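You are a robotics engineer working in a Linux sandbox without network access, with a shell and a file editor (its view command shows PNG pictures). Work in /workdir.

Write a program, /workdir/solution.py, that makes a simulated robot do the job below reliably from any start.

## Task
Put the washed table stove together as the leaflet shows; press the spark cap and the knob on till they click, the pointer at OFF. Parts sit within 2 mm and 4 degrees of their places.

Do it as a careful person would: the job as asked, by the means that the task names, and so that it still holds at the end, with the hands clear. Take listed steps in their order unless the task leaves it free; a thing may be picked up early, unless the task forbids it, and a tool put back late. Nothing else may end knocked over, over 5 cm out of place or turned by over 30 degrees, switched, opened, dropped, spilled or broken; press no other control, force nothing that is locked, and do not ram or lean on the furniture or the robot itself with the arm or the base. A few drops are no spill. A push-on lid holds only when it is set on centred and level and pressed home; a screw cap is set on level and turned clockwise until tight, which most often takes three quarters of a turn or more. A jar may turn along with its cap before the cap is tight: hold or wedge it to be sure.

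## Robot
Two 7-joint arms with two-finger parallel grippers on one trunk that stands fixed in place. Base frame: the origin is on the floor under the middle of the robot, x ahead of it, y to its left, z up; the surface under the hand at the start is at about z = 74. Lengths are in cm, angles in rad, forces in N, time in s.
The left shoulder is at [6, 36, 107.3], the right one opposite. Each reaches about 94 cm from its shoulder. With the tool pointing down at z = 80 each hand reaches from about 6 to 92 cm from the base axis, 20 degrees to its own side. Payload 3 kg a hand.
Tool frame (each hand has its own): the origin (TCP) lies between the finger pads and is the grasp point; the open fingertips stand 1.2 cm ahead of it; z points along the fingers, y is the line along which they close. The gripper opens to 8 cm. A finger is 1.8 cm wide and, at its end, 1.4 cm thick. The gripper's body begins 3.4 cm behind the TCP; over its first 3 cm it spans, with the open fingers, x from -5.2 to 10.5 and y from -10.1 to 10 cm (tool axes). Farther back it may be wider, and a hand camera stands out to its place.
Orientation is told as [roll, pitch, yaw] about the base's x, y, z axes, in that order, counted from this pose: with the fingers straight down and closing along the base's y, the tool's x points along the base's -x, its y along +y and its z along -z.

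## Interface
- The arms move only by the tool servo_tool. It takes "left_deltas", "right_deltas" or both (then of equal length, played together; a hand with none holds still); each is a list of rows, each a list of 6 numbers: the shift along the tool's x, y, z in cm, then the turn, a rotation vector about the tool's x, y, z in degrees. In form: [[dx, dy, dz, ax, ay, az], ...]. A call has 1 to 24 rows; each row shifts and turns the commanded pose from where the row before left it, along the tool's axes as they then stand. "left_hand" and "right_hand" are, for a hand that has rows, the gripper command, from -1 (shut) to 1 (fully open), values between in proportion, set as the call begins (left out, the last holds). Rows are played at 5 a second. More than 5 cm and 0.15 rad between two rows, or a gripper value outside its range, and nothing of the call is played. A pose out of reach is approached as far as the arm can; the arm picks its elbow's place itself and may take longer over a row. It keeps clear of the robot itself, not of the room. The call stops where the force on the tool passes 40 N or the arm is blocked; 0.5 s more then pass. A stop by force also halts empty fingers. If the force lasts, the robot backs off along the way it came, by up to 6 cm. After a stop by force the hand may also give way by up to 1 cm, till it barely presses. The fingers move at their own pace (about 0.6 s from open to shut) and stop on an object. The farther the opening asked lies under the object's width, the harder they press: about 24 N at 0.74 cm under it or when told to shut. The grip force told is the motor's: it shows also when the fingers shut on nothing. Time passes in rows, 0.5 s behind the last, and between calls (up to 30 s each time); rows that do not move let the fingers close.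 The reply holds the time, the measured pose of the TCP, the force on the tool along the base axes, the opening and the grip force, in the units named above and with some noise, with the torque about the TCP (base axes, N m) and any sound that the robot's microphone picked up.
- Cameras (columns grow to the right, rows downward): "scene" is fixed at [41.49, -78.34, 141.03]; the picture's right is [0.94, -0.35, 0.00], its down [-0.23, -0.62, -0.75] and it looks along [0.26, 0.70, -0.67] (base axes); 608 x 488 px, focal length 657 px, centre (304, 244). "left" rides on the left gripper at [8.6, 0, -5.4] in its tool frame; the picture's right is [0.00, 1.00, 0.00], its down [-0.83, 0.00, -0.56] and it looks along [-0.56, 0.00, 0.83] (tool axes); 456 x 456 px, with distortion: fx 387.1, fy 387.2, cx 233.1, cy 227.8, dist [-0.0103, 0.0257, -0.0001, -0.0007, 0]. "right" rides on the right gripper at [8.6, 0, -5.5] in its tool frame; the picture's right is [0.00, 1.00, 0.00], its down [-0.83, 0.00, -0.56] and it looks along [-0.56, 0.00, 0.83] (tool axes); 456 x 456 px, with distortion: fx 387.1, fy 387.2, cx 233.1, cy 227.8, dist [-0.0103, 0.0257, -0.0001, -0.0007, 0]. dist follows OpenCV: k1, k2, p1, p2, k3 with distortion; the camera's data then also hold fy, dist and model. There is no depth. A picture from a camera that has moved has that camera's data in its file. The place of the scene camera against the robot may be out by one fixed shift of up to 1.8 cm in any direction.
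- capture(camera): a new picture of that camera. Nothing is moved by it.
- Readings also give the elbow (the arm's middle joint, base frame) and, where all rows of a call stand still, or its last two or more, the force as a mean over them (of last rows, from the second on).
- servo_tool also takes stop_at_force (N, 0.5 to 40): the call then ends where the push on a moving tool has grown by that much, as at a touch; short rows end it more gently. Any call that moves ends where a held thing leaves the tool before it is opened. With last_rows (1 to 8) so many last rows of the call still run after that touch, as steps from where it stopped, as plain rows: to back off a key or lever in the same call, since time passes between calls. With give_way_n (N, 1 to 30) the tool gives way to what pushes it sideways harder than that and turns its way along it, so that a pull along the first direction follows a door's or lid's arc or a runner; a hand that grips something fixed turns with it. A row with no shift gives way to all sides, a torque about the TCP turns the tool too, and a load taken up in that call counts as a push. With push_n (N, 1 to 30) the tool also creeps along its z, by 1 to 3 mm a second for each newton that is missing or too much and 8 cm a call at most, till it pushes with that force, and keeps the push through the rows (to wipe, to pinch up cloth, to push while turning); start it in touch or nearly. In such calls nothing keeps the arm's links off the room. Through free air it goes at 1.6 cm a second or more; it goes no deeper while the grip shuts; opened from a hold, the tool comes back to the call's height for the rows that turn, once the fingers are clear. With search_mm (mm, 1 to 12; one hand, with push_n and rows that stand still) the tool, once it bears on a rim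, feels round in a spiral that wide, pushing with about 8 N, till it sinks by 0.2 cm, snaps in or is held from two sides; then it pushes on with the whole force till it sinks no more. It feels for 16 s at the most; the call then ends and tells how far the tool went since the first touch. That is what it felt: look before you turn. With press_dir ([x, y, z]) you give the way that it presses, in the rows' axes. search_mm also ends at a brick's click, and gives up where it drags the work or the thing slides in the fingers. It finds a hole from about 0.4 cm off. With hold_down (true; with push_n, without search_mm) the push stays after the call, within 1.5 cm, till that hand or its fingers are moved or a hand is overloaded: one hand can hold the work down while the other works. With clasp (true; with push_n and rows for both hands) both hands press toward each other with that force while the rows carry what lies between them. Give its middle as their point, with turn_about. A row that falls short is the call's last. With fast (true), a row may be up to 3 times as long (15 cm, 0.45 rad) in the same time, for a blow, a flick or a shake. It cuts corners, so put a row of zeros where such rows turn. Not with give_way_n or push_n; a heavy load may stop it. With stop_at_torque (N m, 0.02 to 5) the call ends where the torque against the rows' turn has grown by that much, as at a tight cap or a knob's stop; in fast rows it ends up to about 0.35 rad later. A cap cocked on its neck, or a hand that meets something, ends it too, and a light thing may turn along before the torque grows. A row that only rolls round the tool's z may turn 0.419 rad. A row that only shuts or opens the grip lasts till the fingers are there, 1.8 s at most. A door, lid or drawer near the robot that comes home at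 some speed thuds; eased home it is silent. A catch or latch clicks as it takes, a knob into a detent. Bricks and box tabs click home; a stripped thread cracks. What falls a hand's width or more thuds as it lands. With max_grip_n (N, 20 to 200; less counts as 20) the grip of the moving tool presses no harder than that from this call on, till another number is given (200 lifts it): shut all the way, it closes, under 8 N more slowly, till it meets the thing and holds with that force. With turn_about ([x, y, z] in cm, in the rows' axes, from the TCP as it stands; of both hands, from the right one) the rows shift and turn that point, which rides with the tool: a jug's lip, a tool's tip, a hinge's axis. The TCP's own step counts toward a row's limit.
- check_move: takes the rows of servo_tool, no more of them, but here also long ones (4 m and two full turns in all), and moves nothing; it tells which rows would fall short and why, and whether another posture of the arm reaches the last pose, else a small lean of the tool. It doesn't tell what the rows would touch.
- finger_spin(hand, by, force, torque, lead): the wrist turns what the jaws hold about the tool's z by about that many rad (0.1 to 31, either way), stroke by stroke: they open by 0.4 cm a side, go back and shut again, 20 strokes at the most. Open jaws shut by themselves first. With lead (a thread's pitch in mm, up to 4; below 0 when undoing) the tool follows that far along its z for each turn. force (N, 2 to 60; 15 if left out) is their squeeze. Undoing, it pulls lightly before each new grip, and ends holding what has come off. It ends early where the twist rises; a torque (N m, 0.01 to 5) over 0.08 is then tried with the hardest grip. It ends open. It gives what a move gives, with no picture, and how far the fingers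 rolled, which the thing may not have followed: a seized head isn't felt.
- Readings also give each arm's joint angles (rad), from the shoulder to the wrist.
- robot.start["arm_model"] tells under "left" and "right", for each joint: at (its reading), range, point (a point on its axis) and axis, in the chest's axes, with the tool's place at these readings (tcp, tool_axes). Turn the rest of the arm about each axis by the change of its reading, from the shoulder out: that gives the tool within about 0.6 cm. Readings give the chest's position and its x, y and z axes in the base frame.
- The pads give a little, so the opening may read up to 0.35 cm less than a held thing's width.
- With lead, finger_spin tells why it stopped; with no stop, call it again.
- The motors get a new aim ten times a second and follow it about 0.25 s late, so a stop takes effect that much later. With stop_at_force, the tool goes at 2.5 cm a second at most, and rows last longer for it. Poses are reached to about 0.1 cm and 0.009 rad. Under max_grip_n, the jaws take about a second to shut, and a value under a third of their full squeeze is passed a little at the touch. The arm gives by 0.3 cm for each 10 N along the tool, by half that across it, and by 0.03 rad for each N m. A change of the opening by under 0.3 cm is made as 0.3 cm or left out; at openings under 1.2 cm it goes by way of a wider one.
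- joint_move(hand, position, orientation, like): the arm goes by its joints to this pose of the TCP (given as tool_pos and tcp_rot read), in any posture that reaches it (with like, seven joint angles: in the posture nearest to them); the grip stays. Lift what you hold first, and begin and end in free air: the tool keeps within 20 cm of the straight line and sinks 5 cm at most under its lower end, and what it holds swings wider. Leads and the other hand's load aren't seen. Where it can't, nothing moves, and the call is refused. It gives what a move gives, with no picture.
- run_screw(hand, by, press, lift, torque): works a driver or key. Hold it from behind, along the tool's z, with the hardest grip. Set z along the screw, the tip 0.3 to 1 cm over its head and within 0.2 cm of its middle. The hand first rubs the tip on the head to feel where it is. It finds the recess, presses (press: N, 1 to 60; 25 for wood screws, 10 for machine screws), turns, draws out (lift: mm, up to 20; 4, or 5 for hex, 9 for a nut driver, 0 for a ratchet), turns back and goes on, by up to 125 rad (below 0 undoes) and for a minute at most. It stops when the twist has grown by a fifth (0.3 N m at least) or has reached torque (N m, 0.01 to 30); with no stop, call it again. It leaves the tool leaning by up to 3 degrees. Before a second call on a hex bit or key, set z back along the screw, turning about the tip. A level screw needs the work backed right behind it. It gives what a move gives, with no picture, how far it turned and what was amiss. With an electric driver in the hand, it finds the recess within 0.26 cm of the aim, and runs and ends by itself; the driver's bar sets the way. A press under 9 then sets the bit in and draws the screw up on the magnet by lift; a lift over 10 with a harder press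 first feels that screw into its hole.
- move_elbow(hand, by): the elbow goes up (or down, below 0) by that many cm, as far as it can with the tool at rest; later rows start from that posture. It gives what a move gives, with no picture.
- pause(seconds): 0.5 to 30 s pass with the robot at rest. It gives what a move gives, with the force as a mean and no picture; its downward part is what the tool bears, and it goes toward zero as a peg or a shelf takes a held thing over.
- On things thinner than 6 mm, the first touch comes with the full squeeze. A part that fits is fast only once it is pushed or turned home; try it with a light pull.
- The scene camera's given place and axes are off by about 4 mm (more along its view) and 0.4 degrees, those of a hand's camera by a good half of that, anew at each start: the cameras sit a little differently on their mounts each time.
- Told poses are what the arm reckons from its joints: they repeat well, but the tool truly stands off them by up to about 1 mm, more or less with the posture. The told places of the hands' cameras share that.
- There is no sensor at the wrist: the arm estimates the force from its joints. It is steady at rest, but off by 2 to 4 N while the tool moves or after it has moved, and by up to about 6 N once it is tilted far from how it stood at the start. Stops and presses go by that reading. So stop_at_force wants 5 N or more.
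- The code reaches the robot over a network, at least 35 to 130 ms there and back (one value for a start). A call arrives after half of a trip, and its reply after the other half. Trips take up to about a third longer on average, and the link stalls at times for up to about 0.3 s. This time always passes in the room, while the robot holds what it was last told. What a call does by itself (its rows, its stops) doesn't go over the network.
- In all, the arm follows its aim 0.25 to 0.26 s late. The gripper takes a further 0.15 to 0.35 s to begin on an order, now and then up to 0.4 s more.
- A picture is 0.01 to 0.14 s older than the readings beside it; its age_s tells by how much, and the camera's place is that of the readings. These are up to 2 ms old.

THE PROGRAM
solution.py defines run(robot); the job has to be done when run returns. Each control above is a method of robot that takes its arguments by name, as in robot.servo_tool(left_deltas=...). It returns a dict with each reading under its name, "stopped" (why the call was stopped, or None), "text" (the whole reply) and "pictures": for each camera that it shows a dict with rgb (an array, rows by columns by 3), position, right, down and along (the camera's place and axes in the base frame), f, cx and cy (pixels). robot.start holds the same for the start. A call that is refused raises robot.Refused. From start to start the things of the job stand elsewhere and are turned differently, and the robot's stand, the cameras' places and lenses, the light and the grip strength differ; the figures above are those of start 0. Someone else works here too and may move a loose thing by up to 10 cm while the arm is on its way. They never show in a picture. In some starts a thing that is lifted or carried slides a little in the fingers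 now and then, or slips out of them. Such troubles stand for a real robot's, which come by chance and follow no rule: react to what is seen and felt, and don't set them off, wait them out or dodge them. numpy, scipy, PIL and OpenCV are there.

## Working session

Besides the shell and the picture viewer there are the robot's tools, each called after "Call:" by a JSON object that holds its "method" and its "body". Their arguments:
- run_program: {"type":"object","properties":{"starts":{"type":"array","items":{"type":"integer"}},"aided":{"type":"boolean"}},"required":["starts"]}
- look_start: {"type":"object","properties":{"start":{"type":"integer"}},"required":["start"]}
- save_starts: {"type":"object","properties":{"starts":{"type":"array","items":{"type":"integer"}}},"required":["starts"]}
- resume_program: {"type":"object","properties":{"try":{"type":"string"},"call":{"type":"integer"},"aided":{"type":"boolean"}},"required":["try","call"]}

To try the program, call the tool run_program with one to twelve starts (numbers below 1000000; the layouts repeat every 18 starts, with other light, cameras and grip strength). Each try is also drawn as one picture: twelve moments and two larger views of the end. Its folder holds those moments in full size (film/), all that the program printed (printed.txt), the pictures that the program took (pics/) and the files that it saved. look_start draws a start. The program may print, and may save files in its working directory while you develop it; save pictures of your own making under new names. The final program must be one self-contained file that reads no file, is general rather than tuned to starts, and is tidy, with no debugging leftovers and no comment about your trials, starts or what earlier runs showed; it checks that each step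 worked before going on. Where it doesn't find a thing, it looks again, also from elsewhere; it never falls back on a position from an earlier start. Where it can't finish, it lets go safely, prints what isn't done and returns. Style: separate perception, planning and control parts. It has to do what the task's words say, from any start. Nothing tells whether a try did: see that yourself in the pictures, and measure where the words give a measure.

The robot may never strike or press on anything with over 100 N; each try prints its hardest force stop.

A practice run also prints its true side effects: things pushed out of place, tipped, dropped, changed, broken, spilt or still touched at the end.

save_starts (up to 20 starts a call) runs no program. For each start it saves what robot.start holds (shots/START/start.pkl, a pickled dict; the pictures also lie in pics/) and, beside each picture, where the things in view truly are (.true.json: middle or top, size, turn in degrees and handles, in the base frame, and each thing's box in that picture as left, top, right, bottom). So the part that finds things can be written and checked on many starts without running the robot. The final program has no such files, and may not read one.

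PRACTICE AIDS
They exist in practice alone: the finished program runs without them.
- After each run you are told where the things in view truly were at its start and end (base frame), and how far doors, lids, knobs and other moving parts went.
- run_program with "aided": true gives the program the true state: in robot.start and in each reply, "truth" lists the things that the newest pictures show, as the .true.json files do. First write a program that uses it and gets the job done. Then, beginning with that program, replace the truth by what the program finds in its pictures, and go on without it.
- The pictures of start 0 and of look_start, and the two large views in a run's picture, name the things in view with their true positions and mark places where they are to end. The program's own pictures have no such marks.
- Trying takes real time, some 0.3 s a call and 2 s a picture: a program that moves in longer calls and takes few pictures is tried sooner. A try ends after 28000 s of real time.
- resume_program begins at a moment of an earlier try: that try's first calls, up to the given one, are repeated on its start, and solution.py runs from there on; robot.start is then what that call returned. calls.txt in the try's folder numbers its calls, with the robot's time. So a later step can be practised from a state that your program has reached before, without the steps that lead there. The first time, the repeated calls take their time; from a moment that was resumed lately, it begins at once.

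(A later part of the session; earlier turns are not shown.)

```bash
cd /workdir && cat src/d_planning.py
```

```text
# ======================================================================================
# Planning
# ======================================================================================

FINGERS_DOWN = np.diag([-1.0, 1.0, -1.0, 1.0])
UPPER_ARM, FOREARM = 32.7, 39.3
FINGERTIP = 1.2
FINGER = 1.35
CAMERA_PLACE, CAMERA_AXIS = np.array([8.6, 0, -5.45]), np.array([-0.56, 0, 0.83])
HAND_BOXES = np.array([
    [(-1.7, -10.2, -12.6), (1.7, 10.2, -3.4)],  # body
    [(-2.5, -6.0, -12.6), (2.5, 6.0, -3.4)],
    [(-5.2, -1.7, -12.6), (3.2, 1.7, -4.3)],
    [(2.0, -1.4, -10.5), (10.9, 1.4, -5.6)],    # camera
    [(7.0, -1.4, -6.0), (9.7, 1.4, -4.5)],
    [(-5.1, -2.2, -29.0), (5.1, 2.2, -10.0)],   # wrist
    [(-2.2, -5.1, -29.0), (2.2, 5.1, -10.0)],
    [(-4.0, -4.0, -29.0), (4.0, 4.0, -10.0)],
    [(-3.0, -9.0, -16.0), (3.0, 9.0, -10.0)],
])
LEAST_GAP = 0.45
HOVER, SEAT_HOVER = 2.8, 4.5
LEAN_LIMITS = (-0.85, 0.52)  # the hand's back and its camera meet the table beyond these
TURNING_OVER = (-1.35, 0.52)  # a flat part cannot rest on its edge, so it is let go from a little higher up
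DRAWS = np.array([(-8.0, 0, 0), (-6, -5, 0), (-6, 5, 0), (0, -6, 0), (0, 6, 0), (-4, 0, 0)])


def hand_pose(position, yaw, lean=0.0, roll=0.0):
    """At yaw 0 the camera is on the robot's side; a positive lean points the fingers away from it."""
    return shifted(spin(yaw) @ pose_of(turn=(roll, -lean, 0)) @ FINGERS_DOWN, position)


def finger_boxes(opening):
    return np.array([np.sort([(-0.95, side * opening / 2, back), (0.95, side * (opening / 2 + thick), front)], 0)
                     for side in (-1, 1)
                     for back, front, thick in ((-0.1, FINGERTIP, 1.4), (-1.4, -0.1, 1.95), (-3.4, -1.4, 2.5))])


def corners_of(boxes):
    return np.array([corner for low, high in boxes for corner in itertools.product(*zip(low, high))])


def box_gap(points, boxes):
    outside = np.maximum(np.maximum(boxes[:, None, 0] - points, points - boxes[:, None, 1]), 0)
    return np.sqrt((outside ** 2).sum(2).min(initial=100))


class Room:
    """What the hands keep clear of. The fingers, but not the hand, may touch the thing that is handled."""

    def __init__(self, floor, front, wall, things, handled=()):
        self.floor, self.front, self.wall, self.things = floor, front, wall, things
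        self.points, self.handled = (
            np.vstack([np.zeros((0, 3))] + [carry(pose, shape.skin) for shape, pose in group])
            for group in (things, handled))

    def handling(self, shape, pose):
        return Room(self.floor, self.front, self.wall, self.things, [(shape, pose)])

    def points_near(self, low, high):
        return self.points[((self.points > low - 3) & (self.points < high + 3)).all(1)]

    def part_gap(self, part, pose):
        """The distance of the drum that holds the part from the other things."""
        middle, size = pose[:3, 3], part.radius + part.height
        local = carry(inverse(pose), self.points_near(middle - size, middle + size))
        beside = np.maximum(np.hypot(local[:, 0], local[:, 1]) - part.radius, 0)
        beyond = np.maximum(np.maximum(-local[:, 2], local[:, 2] - part.height), 0)
        return np.hypot(beside, beyond).min(initial=10)

    def openness(self, place):
        """How much room there is about the place, up to the table's edge; flat things take less of it."""
        x, y, z = (self.points - place).T
        return min((np.hypot(x, y) + 3 * np.maximum(3.5 - z, 0)).min(), 0.7 * (place[0] - self.front), 13)

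    def gap(self, tool, opening, load=None, landing=False):
        """The hand's distance from everything. Landing fingers may come as near as they like from above."""
        fingers = finger_boxes(opening)
        hand_corners, finger_corners = carry(tool, corners_of(HAND_BOXES)), carry(tool, corners_of(fingers))
        low, high = (end(np.vstack([hand_corners, finger_corners]), axis=0) for end in (np.min, np.max))
        near = self.points_near(low, high)
        gaps = [self.wall - high[0], hand_corners[:, 2].min() - self.floor,
                box_gap(carry(inverse(tool), np.vstack([near, self.handled])), HAND_BOXES)]
        if landing:
            near = near[near[:, 2] > finger_corners[:, 2].min()]
        else:
            gaps.append(low[2] - self.floor)
        gaps.append((2 if landing else 1) * box_gap(carry(inverse(tool), near), fingers))
        if load:
            part, in_hand = load
            gaps += [self.part_gap(part, tool @ in_hand), (tool @ in_hand)[2, 3] - self.floor]
        return min(gaps)


class Reach:
    """What one arm can do: its wrist lies behind the tool and beside its axis."""

    def __init__(self, shoulder, roll_range):
        self.shoulder, self.roll_range = shoulder, roll_range
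        self.rest = hand_pose((38, 1.25 * shoulder[1], 102), 0)
        self.missed = []  # poses that it set out for and did not get to

    def bearing(self, position):
        return np.arctan2(position[1] - self.shoulder[1], position[0] - self.shoulder[0])

    def to_wrist(self, tool):
        axis = tool[:3, 2]
        way = tool[:3, 3] - 20.7 * axis - self.shoulder
        return way - 8.8 * unit(way - (way @ axis) * axis)

    def allows(self, tool, care):
        """Whether the arm spans the pose, clear of the other arm at rest, and without its wrist flipping over."""
        way = self.to_wrist(tool)
        stretch = np.linalg.norm(way)
        from_other = carry(tool, [(0, 0, 0), (0, 0, -25)])[:, :2] - self.rest[:2, 3] * (1, -1)
        if not 22 + care < stretch < 71.6 - 0.4 * care or np.hypot(*from_other.T).min() < 23 + care:
            return False
        in_line = np.arccos((FOREARM ** 2 + stretch ** 2 - UPPER_ARM ** 2) / (2 * FOREARM * stretch)) + 0.21
        return np.arccos(tool[:3, 2] @ way / stretch) > in_line + 0.1 * care or -tool[2, 2] > np.cos(0.06)

    def attitude(self, tool):
        """The tool's tilt as a rotation vector, and its yaw as the wrist has to turn to get there."""
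        upright = tool @ FINGERS_DOWN
        tilt = unit(np.cross(UP, upright[:3, 2])) * tilt_of(upright)
        middle = self.bearing(tool[:3, 3]) + np.mean(self.roll_range)
        return tilt, middle + wrapped(heading(pose_of(turn=-tilt) @ upright) - middle)

    def effort(self, tool):
        """How awkward the pose is; infinite if it is out of reach."""
        tilt, yaw = self.attitude(tool)
        roll, stretch = yaw - self.bearing(tool[:3, 3]), np.linalg.norm(self.to_wrist(tool))
        if not self.allows(tool, 1) or not self.roll_range[0] + 0.2 < roll < self.roll_range[1] - 0.2:
            return np.inf
        return 0.25 * (abs(roll) + abs(yaw)) + 14 * np.linalg.norm(tilt) + 0.03 * stretch + 0.4 * max(stretch - 68, 0) \
            + 10 * sum(is_near(tool, pose, 8, 0.4) for pose in self.missed)

    def steps(self, start, end, stride, turn=0.135):
        """Poses at even steps from after the start up to the end."""
        (tilt, yaw), (end_tilt, end_yaw) = self.attitude(start), self.attitude(end)
        shift = end[:3, 3] - start[:3, 3]
        angle = np.hypot(end_yaw - yaw, np.linalg.norm(end_tilt - tilt)) * (1 + 0.3 * np.linalg.norm(end_tilt - tilt))
        count = int(max(np.linalg.norm(shift) / stride, angle / turn)) + 1
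        return [shifted(pose_of(turn=tilt + share * (end_tilt - tilt)) @ hand_pose(0, yaw + share * (end_yaw - yaw)),
                        start[:3, 3] + share * shift) for share in np.arange(1, count + 1) / count]


def easiest(options, penalty):
    """Of options given as (effort, choice), the one with the least effort plus penalty, and that sum."""
    best, least = None, np.inf
    for effort, choice in sorted(options, key=lambda option: option[0]):
        if effort >= least:
            break
        total = effort + penalty(choice)
        if total < least:
            best, least = choice, total
    return best, least


def crowding(room, tool, opening, rise, way=UP):
    """A penalty for coming down onto the pose close to other things; infinite if the hand does not fit."""
    gap = room.gap(tool, opening, landing=True)
    for height in (rise / 2, rise):
        if gap > LEAST_GAP:
            gap = min(gap, room.gap(shifted(tool, height * way), opening, landing=True))
    return np.inf if gap < LEAST_GAP else 3 * max(1 / gap - 0.5, 0)


def plan_view(reach, room, target, distance, attitudes, load=None):
    """A pose from which the camera looks at the target, at the first attitude that is free."""
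    for attitude in attitudes:
        tool = hand_pose(0, *attitude)
        eye = target - distance * tool[:3, :3] @ CAMERA_AXIS
        tool = shifted(tool, eye - tool[:3, :3] @ CAMERA_PLACE)
        if np.isfinite(reach.effort(tool)) and room.gap(tool, 8, load) > 2.5:
            return tool
    return None


def fingertip_depth(lean):
    """How far under the TCP the fingertips reach."""
    return FINGERTIP * np.cos(lean) + 0.9 * abs(np.sin(lean))


def hover_height(part):
    return max(part.height - part.grip.tip, 0) + HOVER


def grasp_on(part, turn, lean, flank, rise):
    """The tool's pose in the part's frame."""
    return spin(turn) @ hand_pose((0, flank * part.grip.offset, part.grip.tip + rise + fingertip_depth(lean)), 0, lean)


def plan_setting(reach, room, part, in_hand, place):
    """The tool's pose for setting the held part down at a place, and the effort of it."""
    room = room.handling(part.shape, place)
    tools = [place @ spin(turn) @ inverse(in_hand) for turn in np.arange(0, 6.2, part.period or YAWS[1])]
    return easiest([(reach.effort(tool), tool) for tool in tools],
                   lambda tool: crowding(room, tool, max(part.grip.free, part.grip.width), SEAT_HOVER))


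def lined_up(tool, in_hand, place, period):
    """The tool's pose, turned as little as may be, that brings the held part exactly to the place."""
    turn = heading(inverse(place) @ tool @ in_hand)
    return place @ spin(turn - wrapped(turn, period) if period else turn) @ inverse(in_hand)


def plan_grasp(reaches, room, part, pose, place):
    """The arm and the grasp with which the part can be taken where it is and set down at the place."""
    turns = np.pi / 4 + np.arange(4) * np.pi / 2 if part is SUPPORT else YAWS
    leans = (0, 0.12, -0.12, 0.24, -0.24, 0.36) if part.grip.leans else (0,)
    flanks = (1, -1) if part.grip.offset else (1,)
    rises = (0, part.height - part.grip.tip - 0.45) if part.tilts else (0,)
    grasps = [(grasp_on(part, *choice), choice[-1]) for choice in itertools.product(turns, leans, flanks, rises)]
    around = room.handling(part.shape, pose)

    def penalty(choice):
        side, grasp = choice
        opening = max(part.grip.ready, part.grip.width)
        taking = crowding(around, pose @ grasp, opening, hover_height(part), part.way_in(pose))
        if not np.isfinite(taking):
            return taking
        return taking + 1.5 * plan_setting(reaches[side], room, part, inverse(grasp), place)[1] - 1.5

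    return easiest([(reaches[side].effort(pose @ grasp) + 1.5 + 30 * rise, (side, grasp))
                    for side in reaches for grasp, rise in grasps], penalty)[0]


def righting_lean(part, in_hand):
    """The hand's lean that brings the held part as near to upright as the table allows."""
    limits = TURNING_OVER if part in (DISC, BEZEL) else LEAN_LIMITS
    return np.clip(np.arctan2(-in_hand[0, 2], -in_hand[2, 2]), *limits) * (abs(in_hand[1, 2]) < 0.6)


def plan_put_downs(reach, room, part, in_hand, places):
    """Yields poses of the tool that set the held part down at a free one of the places, the most upright first."""
    places = sorted((place for place in places if room.part_gap(part, raised(place, 0.3)) > 0.5),
                    key=lambda place: -room.openness(place[:3, 3]))
    for lean in righting_lean(part, in_hand) * np.array([1, 0.7, 0]):
        hand = hand_pose(0, 0, lean)
        pose, back = hand @ in_hand, carry(hand, corners_of(HAND_BOXES))[:, 2].min()
        footing = pose_of((*part.middle(pose)[:2], min(part.lowest(pose), -fingertip_depth(lean) - 0.1, back - 0.5)))
        for place in places:
            tool, _ = plan_setting(reach, room, part, inverse(hand) @ footing, place)
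            if tool is not None:
                yield tool


def plan_righting(reaches, room, part, pose):
    """The arm and the grasp with which a tipped part can be turned farthest back, or at least be taken away."""
    middle, options = carry(pose, (part.height + part.grip.tip) / 2 * UP), []
    lies_along = np.arctan2(pose[1, 2], pose[0, 2])
    yaws = [(yaw, 0) for yaw in YAWS] if tilt_of(pose) > 2.8 else \
        [(lies_along + quarter * np.pi / 2 + aside, aside) for quarter in range(4) for aside in (0, 0.25, -0.25)]
    for side, (yaw, aside), lean, rise in itertools.product(reaches, yaws, np.linspace(*LEAN_LIMITS, 9), (0, 0.6)):
        tool = hand_pose(middle, yaw, lean)
        tool = raised(tool, max(part.lowest(pose) + 0.2 + fingertip_depth(lean) - middle[2], 0))
        in_hand = inverse(shifted(tool, -rise * tool[:3, 2])) @ pose
        then = righting_lean(part, in_hand)
        left_over = tilt_of(hand_pose(0, 0, then) @ in_hand)
        effort = reaches[side].effort(tool) + 12 * abs(then) + 50 * left_over + 20 * (abs(aside) + rise)
        options.append((effort, (side, inverse(in_hand))))
    around = room.handling(part.shape, pose)
    return easiest(options, lambda choice: crowding(around, pose @ choice[1], part.grip.ready, hover_height(part)))[0]


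def drawing_hands():
    """Poses of the open hand, about a point that one fingertip touches while the other stays level or higher."""
    tips = np.array([(x, y, FINGERTIP) for x in (-0.9, 0.9) for y in (4.1, 5.2)])
    tilts = [(0, 0, 0)] + [turn for size in (0.3, 0.45, 0.6, 0.67, 0.75) for turn in circle(size, 0, 12)]
    for tilt, yaw, finger in itertools.product(tilts, YAWS, (-1, 1)):
        tool = pose_of(turn=tilt) @ hand_pose(0, yaw)
        corners = carry(tool, tips * (1, finger, 1))
        if finger * tool[2, 1] < 0.02:
            yield shifted(tool, -corners[corners[:, 2] < corners[:, 2].min() + 0.12].mean(0))


def plan_draw(reaches, room, part, pose, shifts):
    """The arm, its open hand's pose and the first of the shifts by which a fingertip can draw the part aside."""
    radius, height = part.touch
    spot = part.middle(pose) + (-radius, 0, 0)
    spot[2] = carry(pose, part.shape.skin)[:, 2].max() if is_tipped(pose) else pose[2, 3] + height
    tools = [shifted(tool, spot) for tool in drawing_hands()]
    options = [(reaches[side].effort(tool), (side, tool)) for side in reaches for tool in tools]

    def penalty(choice):
        first = crowding(room, choice[1], 8, HOVER)
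        return first if np.isinf(first) else first + sum(crowding(room, shifted(choice[1], share * shift), 8, HOVER)
                                                         for share in (0.5, 1))

    for shift in shifts:
        if min(room.part_gap(part, shifted(pose, share * shift)) for share in (0.25, 0.5, 0.75, 1)) > 0.3:
            choice = easiest(options, penalty)[0]
            if choice:
                return *choice, shift
    return None


def plan_touch(reaches, nearby, room, part, pose):
    """The arm, best the one nearby, and the upright hand's pose and opening with both fingertips on the part."""
    radius, height = part.touch
    opening = max(2 * radius - FINGER, 0)
    tools = [hand_pose(carry(pose, (0, 0, height)) + FINGERTIP * UP, yaw) for yaw in YAWS]
    options = [(reaches[side].effort(tool) + (side != nearby) + 20 * radius * abs(tool[:3, 1] @ pose[:3, 2]),
                (side, tool, opening)) for side in reaches for tool in tools]
    return easiest(options, lambda choice: crowding(room, raised(choice[1], 0.1), opening, HOVER))[0]


def plan_route(reach, room, start, end, opening, load=None):
    """Waypoints that lift the hand and take it across as low as is safe, and those that bring it in from there."""
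    def clear(waypoints, margin):
        return all(reach.allows(pose, 0) and room.gap(pose, opening, load) >= margin
                   for first, second in zip(waypoints, waypoints[1:])
                   for pose in reach.steps(first, second, max(2 * margin, 0.8)))

    def ways_out(pose, care):
        margin = care * min(0.8 * room.gap(pose, opening, load), 0.8)
        for back, aside in ((0, 0), (7, 0), (0, -5), (0, 5), (14, 0), (7, -7), (7, 7), (16, -7), (16, 7), (24, 0)):
            bend = shifted(pose, (0, aside, 0))
            way = [pose] + [bend] * bool(aside) + [shifted(bend, (-back, 0, 0))] * bool(back)
            if clear(way, margin):
                yield way, margin

    for care in (1, 0.4):
        pairs = itertools.product(ways_out(start, care), list(ways_out(end, care)))
        for (out, out_margin), (back, back_margin) in sorted(pairs, key=lambda pair: len(pair[0][0] + pair[1][0])):
            for lift in (0, 1.5, 3, 5, 7, 9, 12, 16):
                level = max(out[-1][2, 3], back[-1][2, 3]) + lift
                first, last = (raised(pose, level - pose[2, 3]) for pose in (out[-1], back[-1]))
                if clear([first, last], 0.5 + 0.8 * care) and clear([out[-1], first], out_margin) \
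                        and clear([back[-1], last], back_margin):
                    return out[1:] + [first, last], back[::-1]
    return None
```

```bash
cd /workdir && cat src/b_things.py; cat dev/y9.py
```

```text
# The stove's frame lies on its plate under the burner, with x pointing away from the controls.
TABLE = 74.0
PLATE_HEIGHT = 5.0
PLATE = np.array([(-15.7, -10.4), (9.2, 10.4)])
WORKTOP = np.array([(-23, -44), (30, 44)])
SOCKETS = tuple(itertools.product((-5.5, 5.5), repeat=2))
SPINDLE = (-11.8, -5.2)
SPARK_STEM = (-12.0, 5.8)
OFF = np.pi


def stove_shape():
    shape = Shape().box((*PLATE[0], -PLATE_HEIGHT), (*PLATE[1], -0.02))
    for place in SOCKETS:
        shape.turned([(0.9, 0), (0.9, 0.48), (0.7, 0.48), (0.55, 0.33), (0.55, 0)], [0, 1, 3, 4], place)
    shape.turned([(2.3, 0), (2.3, 1.04), (2.15, 1.2), (1.79, 1.2), (1.64, 1.04), (1.64, 0)], range(6))
    shape.turned([(0.8, 0), (0.8, 0.54), (0.64, 0.7), (0.28, 0.7), (0.28, 1.93), (0.2, 2.0), (0, 2.0)],
                 [0, 1, 2, 3, 5], SPINDLE)
    return shape.turned([(0.4, 0), (0.4, 1.1), (0.31, 1.2), (0, 1.2)], [0, 1, 2], SPARK_STEM)


def lies_in(area, places, margin=0.0):
    return np.all((area[0] + margin < places[..., :2]) & (places[..., :2] < area[1] - margin), axis=-1)


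def floors_of(stove):
    """The heights of the table and of the plate."""
    return stove[2, 3] - PLATE_HEIGHT, stove[2, 3]


def floor_at(stove, place):
    """The height of the table or the plate at that place; None beyond the worktop."""
    place = carry(inverse(stove), place)
    return floors_of(stove)[int(lies_in(PLATE, place))] if lies_in(WORKTOP, place) else None


def support_shape():
    shape = Shape().turned([(7.39, 1.9), (8.18, 1.9), (8.18, 2.7), (7.39, 2.7), (7.39, 1.9)], range(4))
    for quarter in range(4):
        arm = spin(np.pi / 4 + quarter * np.pi / 2)
        shape.box((3.0, -0.3, 5.1), (8.2, 0.3, 6.08), arm, "xyz")
        shape.box((7.37, -0.31, 2.7), (8.2, 0.31, 5.1), arm, "z")
        shape.turned([(0.3, 0), (0.4, 0.1), (0.4, 1.9)], [], carry(arm, (7.78, 0, 0))[:2])
    return shape


def bare_knob_shape():
    profile = [(0, 1.2), (0.36, 1.2), (0.36, 0), (2.01, 0), (1.95, 1.94), (1.79, 2.15), (0, 2.15)]
    return Shape().turned(profile, [2, 3, 5])


def knob_shape():
    """Its white pointer runs along x."""
    shape = bare_knob_shape()
    for side in (-0.17, 0.17):
        shape.line((0.2, side, 2.18), (2.0, side, 2.18), 0.15).line((2.0, side, 0.52), (2.0, side, 2.18), 0.15)
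    return shape.box((0.2, -0.17, 0.52), (2.0, 0.17, 2.18))


def leaflet_shape():
    """A card that leans back over its flat base; its frame lies under the middle of its front edge."""
    sheet = pose_of(turn=(0, 0.288, 0))
    shape = Shape().box((0, -21, 0), (12.9, 21, 0.2)).box((0.02, -21, 0), (0.22, 21, 30.6), sheet)
    for side in (-21, -20, -10, 0, 10, 20, 21):
        shape.line(*carry(sheet, [(0, side, 0.65), (0, side, 27.45)]), spacing=1.0)
    for height in (0.65, 10.1, 18.8, 27.45):
        shape.line(*carry(sheet, [(0, -20, height), (0, 20, height)]), spacing=1.0)
    return shape


STOVE = stove_shape()
BARE_KNOB = bare_knob_shape()
DISC_TOP = Shape().turned([(1.89, 0.62), (1.89, 1.12), (1.0, 1.19), (0, 1.22)], [1])  # all that shows in the ring
LEAFLET = leaflet_shape()
LEAFLET_DEPTH = 12.9
# In the leaflet's frame: a window sill stands out from the wall to the left of it.
SILL = Shape().box((8.2, 0, 21), (8.9, 65, 27)).box((8.9, 0, 21), (LEAFLET_DEPTH, 65, 21.5))
FAR_EDGE = Shape().line((0, -40, 0), (0, 40, 0), spacing=0.5)
WALL_GAP = 1.6  # between the worktop's far edge and the wall


@dataclass(frozen=True)
class Grip:
    """How a part is taken. Parts wider than the jaws are held from inside, by spreading."""
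    tip: float           # height of the fingertips over the part's foot
    ready: float         # the opening before it is taken
    width: float         # the opening that reads while it is held
    free: float          # the opening that lets it go
    offset: float = 0.0  # distance of the grasp from the part's axis, along the closing line
    leans: bool = True   # whether the part keeps its attitude in a leaning hand

    @property
    def inside(self):
        return self.ready < self.width

    @property
    def hold(self):
        return self.width + 1.6 if self.inside else 0.0

    def holds_at(self, opening):
        return abs(opening - self.width) < min(0.4, 0.6 * self.width)


@dataclass(frozen=True, eq=False)
class Part:
    name: str
    shape: Shape
    radius: float
    height: float
    colour: str
    face: tuple          # radius and height of a circle on its top face
    rims: tuple          # radii and heights of the circles by which it is found
    grip: Grip
    seat: tuple          # the place of its foot in the stove's frame
    entry: float         # how far over its seat it meets what takes it
    fall: float = 0.0    # how far over its seat the fingers have to let it go
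    period: float = 0.0  # the turn after which it looks the same; 0 if it is round
    clicks: bool = False
    tilts: tuple = ()    # the tilts at which it can come to lie after a fall

    @property
    def bare_shape(self):
        """Its shape without what shows how it is turned about its axis, if it is round otherwise."""
        return BARE_KNOB if self is KNOB else self.shape

    def has_tipped(self, pose):
        """Whether it has to be stood up before it can be taken as usual."""
        return bool(self.tilts) and is_tipped(pose)

    def way_in(self, pose):
        """The direction from which the hand comes to take it."""
        return UP if self.has_tipped(pose) else pose[:3, 2]

    def middle(self, pose):
        return carry(pose, self.height / 2 * UP)

    def lowest(self, pose):
        """The height of its lowest point in that pose."""
        radii, heights = self.shape.bands[:, 2:].reshape(-1, 2).T
        return pose[2, 3] + (heights * pose[2, 2] - radii * np.sin(tilt_of(pose))).min()

    def lying(self, tilt):
        """Its pose when it lies at that tilt with its middle over the origin."""
        pose = pose_of(turn=(0, tilt, 0)) @ pose_of((0, 0, -self.height / 2))
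        return raised(pose, -self.lowest(pose))

    @property
    def touch(self):
        """The radius and height at which fingertips can rest on it."""
        return self.face if self.radius > 2.5 and self is not BODY else (0.0, self.height)

    @property
    def home(self):
        """Its pose in the stove's frame when it is fitted."""
        return pose_of(self.seat, (0, 0, OFF if self is KNOB else 0))


DISH = Part(
    "spill dish",
    Shape().turned([(2.38, 0), (6.58, 0), (6.58, 1.37), (6.28, 1.37), (6.28, 0.25), (2.38, 0.25), (2.38, 0)],
                   range(6)),
    6.6, 1.37, "blue", (4.3, 0.25), ((6.58, 1.37), (6.58, 0), (2.38, 0.25)),
    Grip(tip=0.6, ready=2.4, width=0.23, free=1.5, offset=6.43, leans=False), (0, 0, 0), 1.2)
BODY = Part(
    "burner body",
    Shape().turned([(1.56, 0), (1.56, 1.1), (4.18, 1.1), (4.18, 1.62), (2.69, 1.62), (2.69, 1.92), (2.54, 2.07),
                    (2.35, 2.07), (2.35, 1.62), (1.3, 1.62), (1.3, 2.92), (0.97, 2.92), (0.85, 2.8), (0.85, 0)],
                   range(2, 13)),
    4.2, 2.92, "grey", (3.4, 1.62), ((4.18, 1.62), (2.6, 2.0), (1.3, 2.92), (0.85, 2.85)),
    Grip(tip=2.2, ready=4.5, width=2.5, free=3.6), (0, 0, 0.1), 1.1)
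SMALL_CROWN = Part(
    "small crown",
    Shape().turned([(0, 0), (0.65, 0), (0.77, 0.12), (0.77, 1.0), (1.65, 1.0), (1.65, 2.0), (0.98, 2.0), (0.87, 1.9),
                    (0.87, 1.3), (0, 1.3)], [1, 3, 4, 5, 6, 7, 8]),
    1.65, 2.0, "brass", (1.3, 2.0), ((1.65, 2.0), (1.65, 1.0), (0.9, 1.95)),
    Grip(tip=0.85, ready=5.4, width=3.22, free=4.4), (0, 0, 2.0), 1.0, tilts=(np.pi / 4, np.pi / 2, np.pi))
DISC = Part(
    "flame disc",
    Shape().turned([(0, 0), (0.8, 0), (0.8, 0.62), (1.89, 0.62), (1.89, 1.12), (1.0, 1.19), (0, 1.22)], [1, 2, 3, 4]),
    1.9, 1.22, "black", (1.1, 1.2), ((1.89, 1.11), (1.89, 0.63)),
    Grip(tip=0.3, ready=5.8, width=3.69, free=4.9), (0, 0, 3.4), 0.6, tilts=(np.pi / 2, np.pi))
LARGE_CROWN = Part(
    "large crown",
    Shape().turned([(2.78, 0), (4.18, 0), (4.18, 1.5), (2.88, 1.5), (2.78, 1.4), (2.78, 0)], range(5)),
    4.2, 1.5, "brass", (3.5, 1.5), ((4.18, 1.5), (4.18, 0), (2.82, 1.45)),
    Grip(tip=1.0, ready=1.3, width=2.85, free=1.9, leans=False), (0, 0, 1.7), 0.1, fall=2.05)
RING = Part(
    "flame ring",
    Shape().turned([(2.38, 0), (2.7, 0), (2.7, 0.62), (4.4, 0.62), (4.4, 0.97), (2.37, 1.12), (2.38, 0)], [0, 3, 4, 5]),
    4.4, 1.12, "black", (3.3, 1.1), ((4.4, 0.97), (4.4, 0.63), (2.38, 1.12)),
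    Grip(tip=0.7, ready=0.7, width=1.9, free=0.9, leans=False), (0, 0, 2.58), 0.3, fall=1.45)
SUPPORT = Part(
    "pan support", support_shape(),
    8.2, 6.08, "black", (7.8, 2.7), ((7.39, 2.7), (8.18, 2.7), (8.18, 1.9), (7.39, 1.9)),
    Grip(tip=4.9, ready=2.0, width=3.5, free=2.2), (0, 0, 0), 0.5, period=np.pi / 2)
BEZEL = Part(
    "bezel",
    Shape().turned([(0.88, 0), (2.62, 0), (2.6, 0.43), (2.4, 0.63), (0.88, 0.63), (0.88, 0)], range(5)),
    2.6, 0.63, "chrome", (1.6, 0.63), ((2.6, 0.43), (2.6, 0), (2.4, 0.63), (0.87, 0.63)),
    Grip(tip=0.14, ready=7.0, width=5.04, free=6.3), (*SPINDLE, 0), 0.7, tilts=(np.pi / 2, np.pi))
CAP = Part(
    "spark cap",
    Shape().turned([(0, 0.9), (0.48, 0.9), (0.48, 0), (1.1, 0), (1.1, 1.4), (0.9, 1.6), (0, 1.6)], range(2, 6)),
    1.1, 1.6, "red", (0.5, 1.6), ((1.1, 1.4), (1.1, 0)),
    Grip(tip=0.6, ready=4.4, width=2.11, free=3.4), (*SPARK_STEM, 0.3), 0.9, clicks=True,
    tilts=(np.pi / 2, np.pi))
KNOB = Part(
    "knob", knob_shape(),
    2.0, 2.15, "black", (1.2, 2.15), ((1.87, 2.05), (2.0, 0)),
    Grip(tip=0.7, ready=6.0, width=3.9, free=5.1), (*SPINDLE, 0.8), 1.2, period=2 * np.pi, clicks=True,
    tilts=(np.pi / 2, np.pi))

LEAFLET_ORDER = (DISH, BODY, SMALL_CROWN, DISC, LARGE_CROWN, RING, SUPPORT, BEZEL, CAP, KNOB)
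RESTS_ON = {SMALL_CROWN: BODY, DISC: SMALL_CROWN, LARGE_CROWN: BODY, RING: LARGE_CROWN}
from load import *
ims=[]
for run in sys.argv[1:]:
    run,*n=run.split(':'); d=glob.glob(f'/workdir/runs/{run}')[0]
    n=int(n[0]) if n else len(glob.glob(d+'/p*.pkl'))-2
    ims.append(draw(pic(run,n),[],440))
while len(ims)%3: ims.append(ims[0]*0)
cv2.imwrite('m1.png',np.vstack([np.hstack(ims[i:i+3]) for i in range(0,len(ims),3)]))
```

```bash
cd /workdir && ls runs/036_start238 | grep -v pkl; for s in 235 236 238; do echo == $s; tail -n 26 runs/036_start$s/notes.txt | cut -c1-220; done; cd dev; python3 y9.py 036_start235 036_start236 036_start238
```

```text
calls.txt
film
film.png
notes.txt
pics
printed.txt
solution.py
== 235
[438s c235 p53] stove [-0.062 -0.024  0.045] -0.001 0.634 322
[438s c235 p53] seated flame ring [0.056 0.011 0.   ] 0.0 0.34 156 anyhow [ 0.251 -0.002 -0.255] 0.073 0.406
[438s c235 p53] seated flame disc [-0.1   -0.034 -0.   ] -0.0 0.693 46 anyhow [-0.164 -0.11   0.11 ] 0.026 0.665
[443s c237 p54] stove [-0.078 -0.01   0.052] 0.001 0.664 343
[443s c237 p54] seated flame ring [ 0.011 -0.004 -0.001] -0.0 0.301 152 anyhow [-0.222 -0.169 -0.037] 0.116 0.376
[443s c237 p54] seated flame disc [-0.089  0.022 -0.   ] 0.0 0.504 46 anyhow [-0.087  0.024  0.019] 0.045 0.543
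[449s c242 p56] stove again [60.993 11.072 78.965] 0.008 0.387
[455s c245 p57] stove [-0.063 -0.02   0.05 ] -0.002 0.579 312
[455s c245 p57] seated flame ring [-0.01   0.281  0.   ] -0.0 0.327 150 anyhow [ 0.219  0.148 -0.239] 0.109 0.384
[455s c245 p57] stove [-0.063 -0.02   0.05 ] -0.002 0.579 312
[455s c245 p57] seated flame disc [-0.102 -0.007 -0.   ] -0.0 0.489 66 anyhow [-0.16   0.019  0.077] 0.006 0.495
[455s c245 p57] faults flame ring {'not fitted'}
[460s c249 p59] dropped flame disc [60.892 10.938 83.119] 0.04:0.39 [61.089 10.684 82.851] 0.51:0.37 [60.921 10.913 83.034] 0.13:0.37 7
[460s c249 p59] dropped flame ring [61.116 11.111 82.495] 0.14:0.29 [61.096 10.994 81.783] 0.56:0.28 [61.189 11.041 82.289] 0.11:0.27 3
[487s c251 p60] dropped flame disc [66.889 39.665 75.855] 1.57:0.64 [66.992 40.031 75.682] 1.59:0.59 [58.593 14.773 81.302] 0.23:0.43 8
[487s c251 p60] dropped flame ring [61.187 11.01  82.028] 0.22:0.31 [61.174 11.254 79.956] 0.14:0.19 [61.177 10.709 80.524] 0.25:0.16 4
[510s c253 p61] dropped flame ring [61.119 10.741 82.141] 0.16:0.32 [61.078 10.736 82.127] 0.22:0.32 [60.815 10.896 81.21 ] 0.16:0.22 4
[647s c312 p79] dropped flame ring [61.143 10.918 81.6  ] 0.66:0.33 [61.028 10.742 81.801] 0.39:0.29 [61.349 10.705 81.319] 0.43:0.29 4
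[669s c314 p80] dropped flame ring [60.943 10.823 81.907] 0.44:0.31 [60.593 10.842 82.49 ] 0.20:0.31 [61.113 11.02  81.135] 0.18:0.18 3
[691s c316 p81] dropped flame ring [60.87  10.897 82.097] 0.43:0.31 [61.126 10.149 81.036] 0.31:0.30 [61.157 10.91  82.32 ] 0.10:0.29 4
[716s c321 p83] dropped flame ring [58.985 14.86  82.195] 0.68:0.70 [59.348 14.238 80.068] 0.14:0.32 2
[716s c321 p83] TRUTH flame disc ([60.9, 11.0, 83.0], 0) got (array([66.889, 39.665, 75.855]), 90) 128.7
[716s c321 p83] TRUTH flame ring ([59.0, 14.9, 82.2], 39) got (array([58.985, 14.86 , 82.195]), 39) 128.7
[716s c321 p83] faults flame ring {'not fitted'}
[716s c321 p83] faults flame ring {'not fitted'}
[716s c321 p83] UNFINISHED no hand can get at the flame ring
== 236
[142s c82 p23] faults small crown {'not fitted'}
[142s c82 p23] plan small crown left (array([0., 0., 0.]), np.float64(-1.570796326794897))
[166s c88 p24] standing small crown [63.658 11.372 73.991] 0.0 0.845 155
[173s c92 p24] grip small crown [-0.048 -0.022 -0.011] 3.23
[178s c94 p24] SABOTAGE release small crown 0.874 [-0.33   1.907  8.495]
[184s c98 p24] lost small crown [65.67 -2.11 88.57] 0.0
[184s c99 p25] stove [0.002 0.014 0.029] 0.0 0.798 287
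[184s c99 p25] seated small crown [-0.273  0.208 -0.   ] 0.0 0.205 156 anyhow [-0.545  0.268 -0.394] 0.084 0.392
[188s c102 p26] stove [ 0.014 -0.02   0.045] 0.0 0.806 323
[188s c102 p26] seated small crown [-0.262 -0.014  0.   ] 0.0 0.223 157 anyhow [-0.266  0.15  -0.627] 0.026 0.441
[191s c104 p27] stove [-0.017 -0.034  0.031] -0.001 0.8 315
[191s c104 p27] seated small crown [-0.261 -0.139  0.   ] 0.0 0.219 156 anyhow [-0.324 -0.314 -0.462] 0.079 0.457
[194s c106 p28] stove [0.024 0.006 0.026] 0.0 0.825 324
[194s c106 p28] seated small crown [-0.128  0.291  0.   ] 0.0 0.211 157 anyhow [-0.386  0.625 -0.18 ] 0.111 0.386
[198s c108 p29] stove again [65.977 -3.981 79.135] 0.0 0.497
[204s c111 p30] stove [ 0.034 -0.044 -0.013] 0.001 0.807 317
[204s c111 p30] seated small crown [-0.268 -0.003  0.   ] 0.0 0.22 157 anyhow [-0.579  0.384 -0.23 ] 0.091 0.415
[204s c111 p30] faults small crown {'not fitted'}
[222s c119 p32] dropped small crown [64.971  3.629 80.439] 2.92:0.37 [65.625  4.38  80.301] 0.79:0.32 [65.129  3.928 80.135] 3.14:0.31 7
[234s c121 p33] dropped small crown [64.967  3.617 80.45 ] 3.09:0.31 [64.986  3.805 80.135] 3.14:0.30 [65.624  4.371 80.301] 0.79:0.28 5
[246s c123 p34] dropped small crown [64.982  3.625 80.454] 3.08:0.36 [65.044  4.029 80.268] 0.06:0.36 [65.044  4.029 80.268] 0.06:0.36 9
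[287s c139 p40] spotted small crown [65.525  3.7   80.301] 0.785 0.633
[287s c139 p40] TRUTH small crown ([65.0, 3.9, 80.7], 148) got (array([65.525,  3.7  , 80.301]), 45) 35.9
[287s c139 p40] faults small crown {'not fitted'}
[287s c139 p40] faults small crown {'not fitted'}
[287s c139 p40] UNFINISHED no hand can get at the small crown
== 238
[951s c475 p98] plan bezel right (array([0., 0., 0.]), np.float64(0.0))
[968s c479 p99] standing bezel [ 72.008 -39.64   74.142] 0.0 0.712 169
[974s c483 p99] grip bezel [ 0.022 -0.03  -0.022] 5.02
[976s c485 p100] held bezel [0.038 0.005 1.307] [ 0. -0. -0.] 0.788 127 slid [0.049 0.006 1.298] [ 0.     0.001 -0.   ] 0.792
[980s c487 p101] held bezel [0.046 0.007 1.303] [ 0.001  0.001 -0.   ] 0.807 127 slid [0.052 0.007 1.298] [ 0.001  0.001 -0.   ] 0.808
[980s c487 p101] stove [-0.036  0.011 -0.007] -0.001 0.754 107
[985s c490 p101] set bezel True [0.034 0.008 0.068] [0.001 0.002 0.005]
[989s c493 p102] stove [-0.007 -0.006 -0.007] -0.001 0.669 197
[989s c493 p102] seated bezel [0.074 0.015 0.006] -0.0 0.803 160 anyhow [0.05  0.002 0.049] 0.001 0.81
[989s c493 p102] faults bezel set()
[989s c493 p102] faults spark cap {'not fitted'}
[989s c493 p102] plan spark cap left (array([0., 0., 0.]), np.float64(2.220446049250313e-16))
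[1012s c499 p103] standing spark cap [76.319 34.832 74.067] 0.0 0.779 99
[1018s c503 p103] grip spark cap [ 0.041 -0.052 -0.087] 2.08
[1023s c505 p103] SABOTAGE release spark cap 0.95 [-11.219   7.071   6.598]
[1030s c509 p103] lost spark cap [59.83  8.13 86.69] 0.0
[1030s c510 p104] stove [ 0.002  0.034 -0.015] -0.0 0.648 182
[1030s c510 p104] seated spark cap [ 0.114 -0.261  0.   ] -0.0 0.051 100 anyhow [ 0.93   0.816 -0.293] 0.11 0.173
[1034s c513 p105] stove [-0.047  0.039 -0.019] -0.0 0.639 207
[1034s c513 p105] seated spark cap [-0.263 -0.367  0.   ] -0.0 0.063 101 anyhow [ 0.869  1.281 -0.33 ] 0.015 0.803
[1034s c513 p105] faults spark cap {'not clicked'}
[1047s c520 p105] push 9 [ 0.078 -0.065 -0.061] False
[1049s c521 p105] push 16 [ 0.088 -0.065 -0.061] False
[1051s c522 p105] push 22 [ 0.108 -0.075 -0.071] False
[1054s c523 p105] push 27 [ 0.108 -0.085 -0.071] False
[1060s c525 p105] route failed left True [ 58.78   4.1  103.83] [ 58.753   4.152 105.202] [0.782, 0.246, -0.257, 1.84, 0.068, 1.073, 0.255]
```

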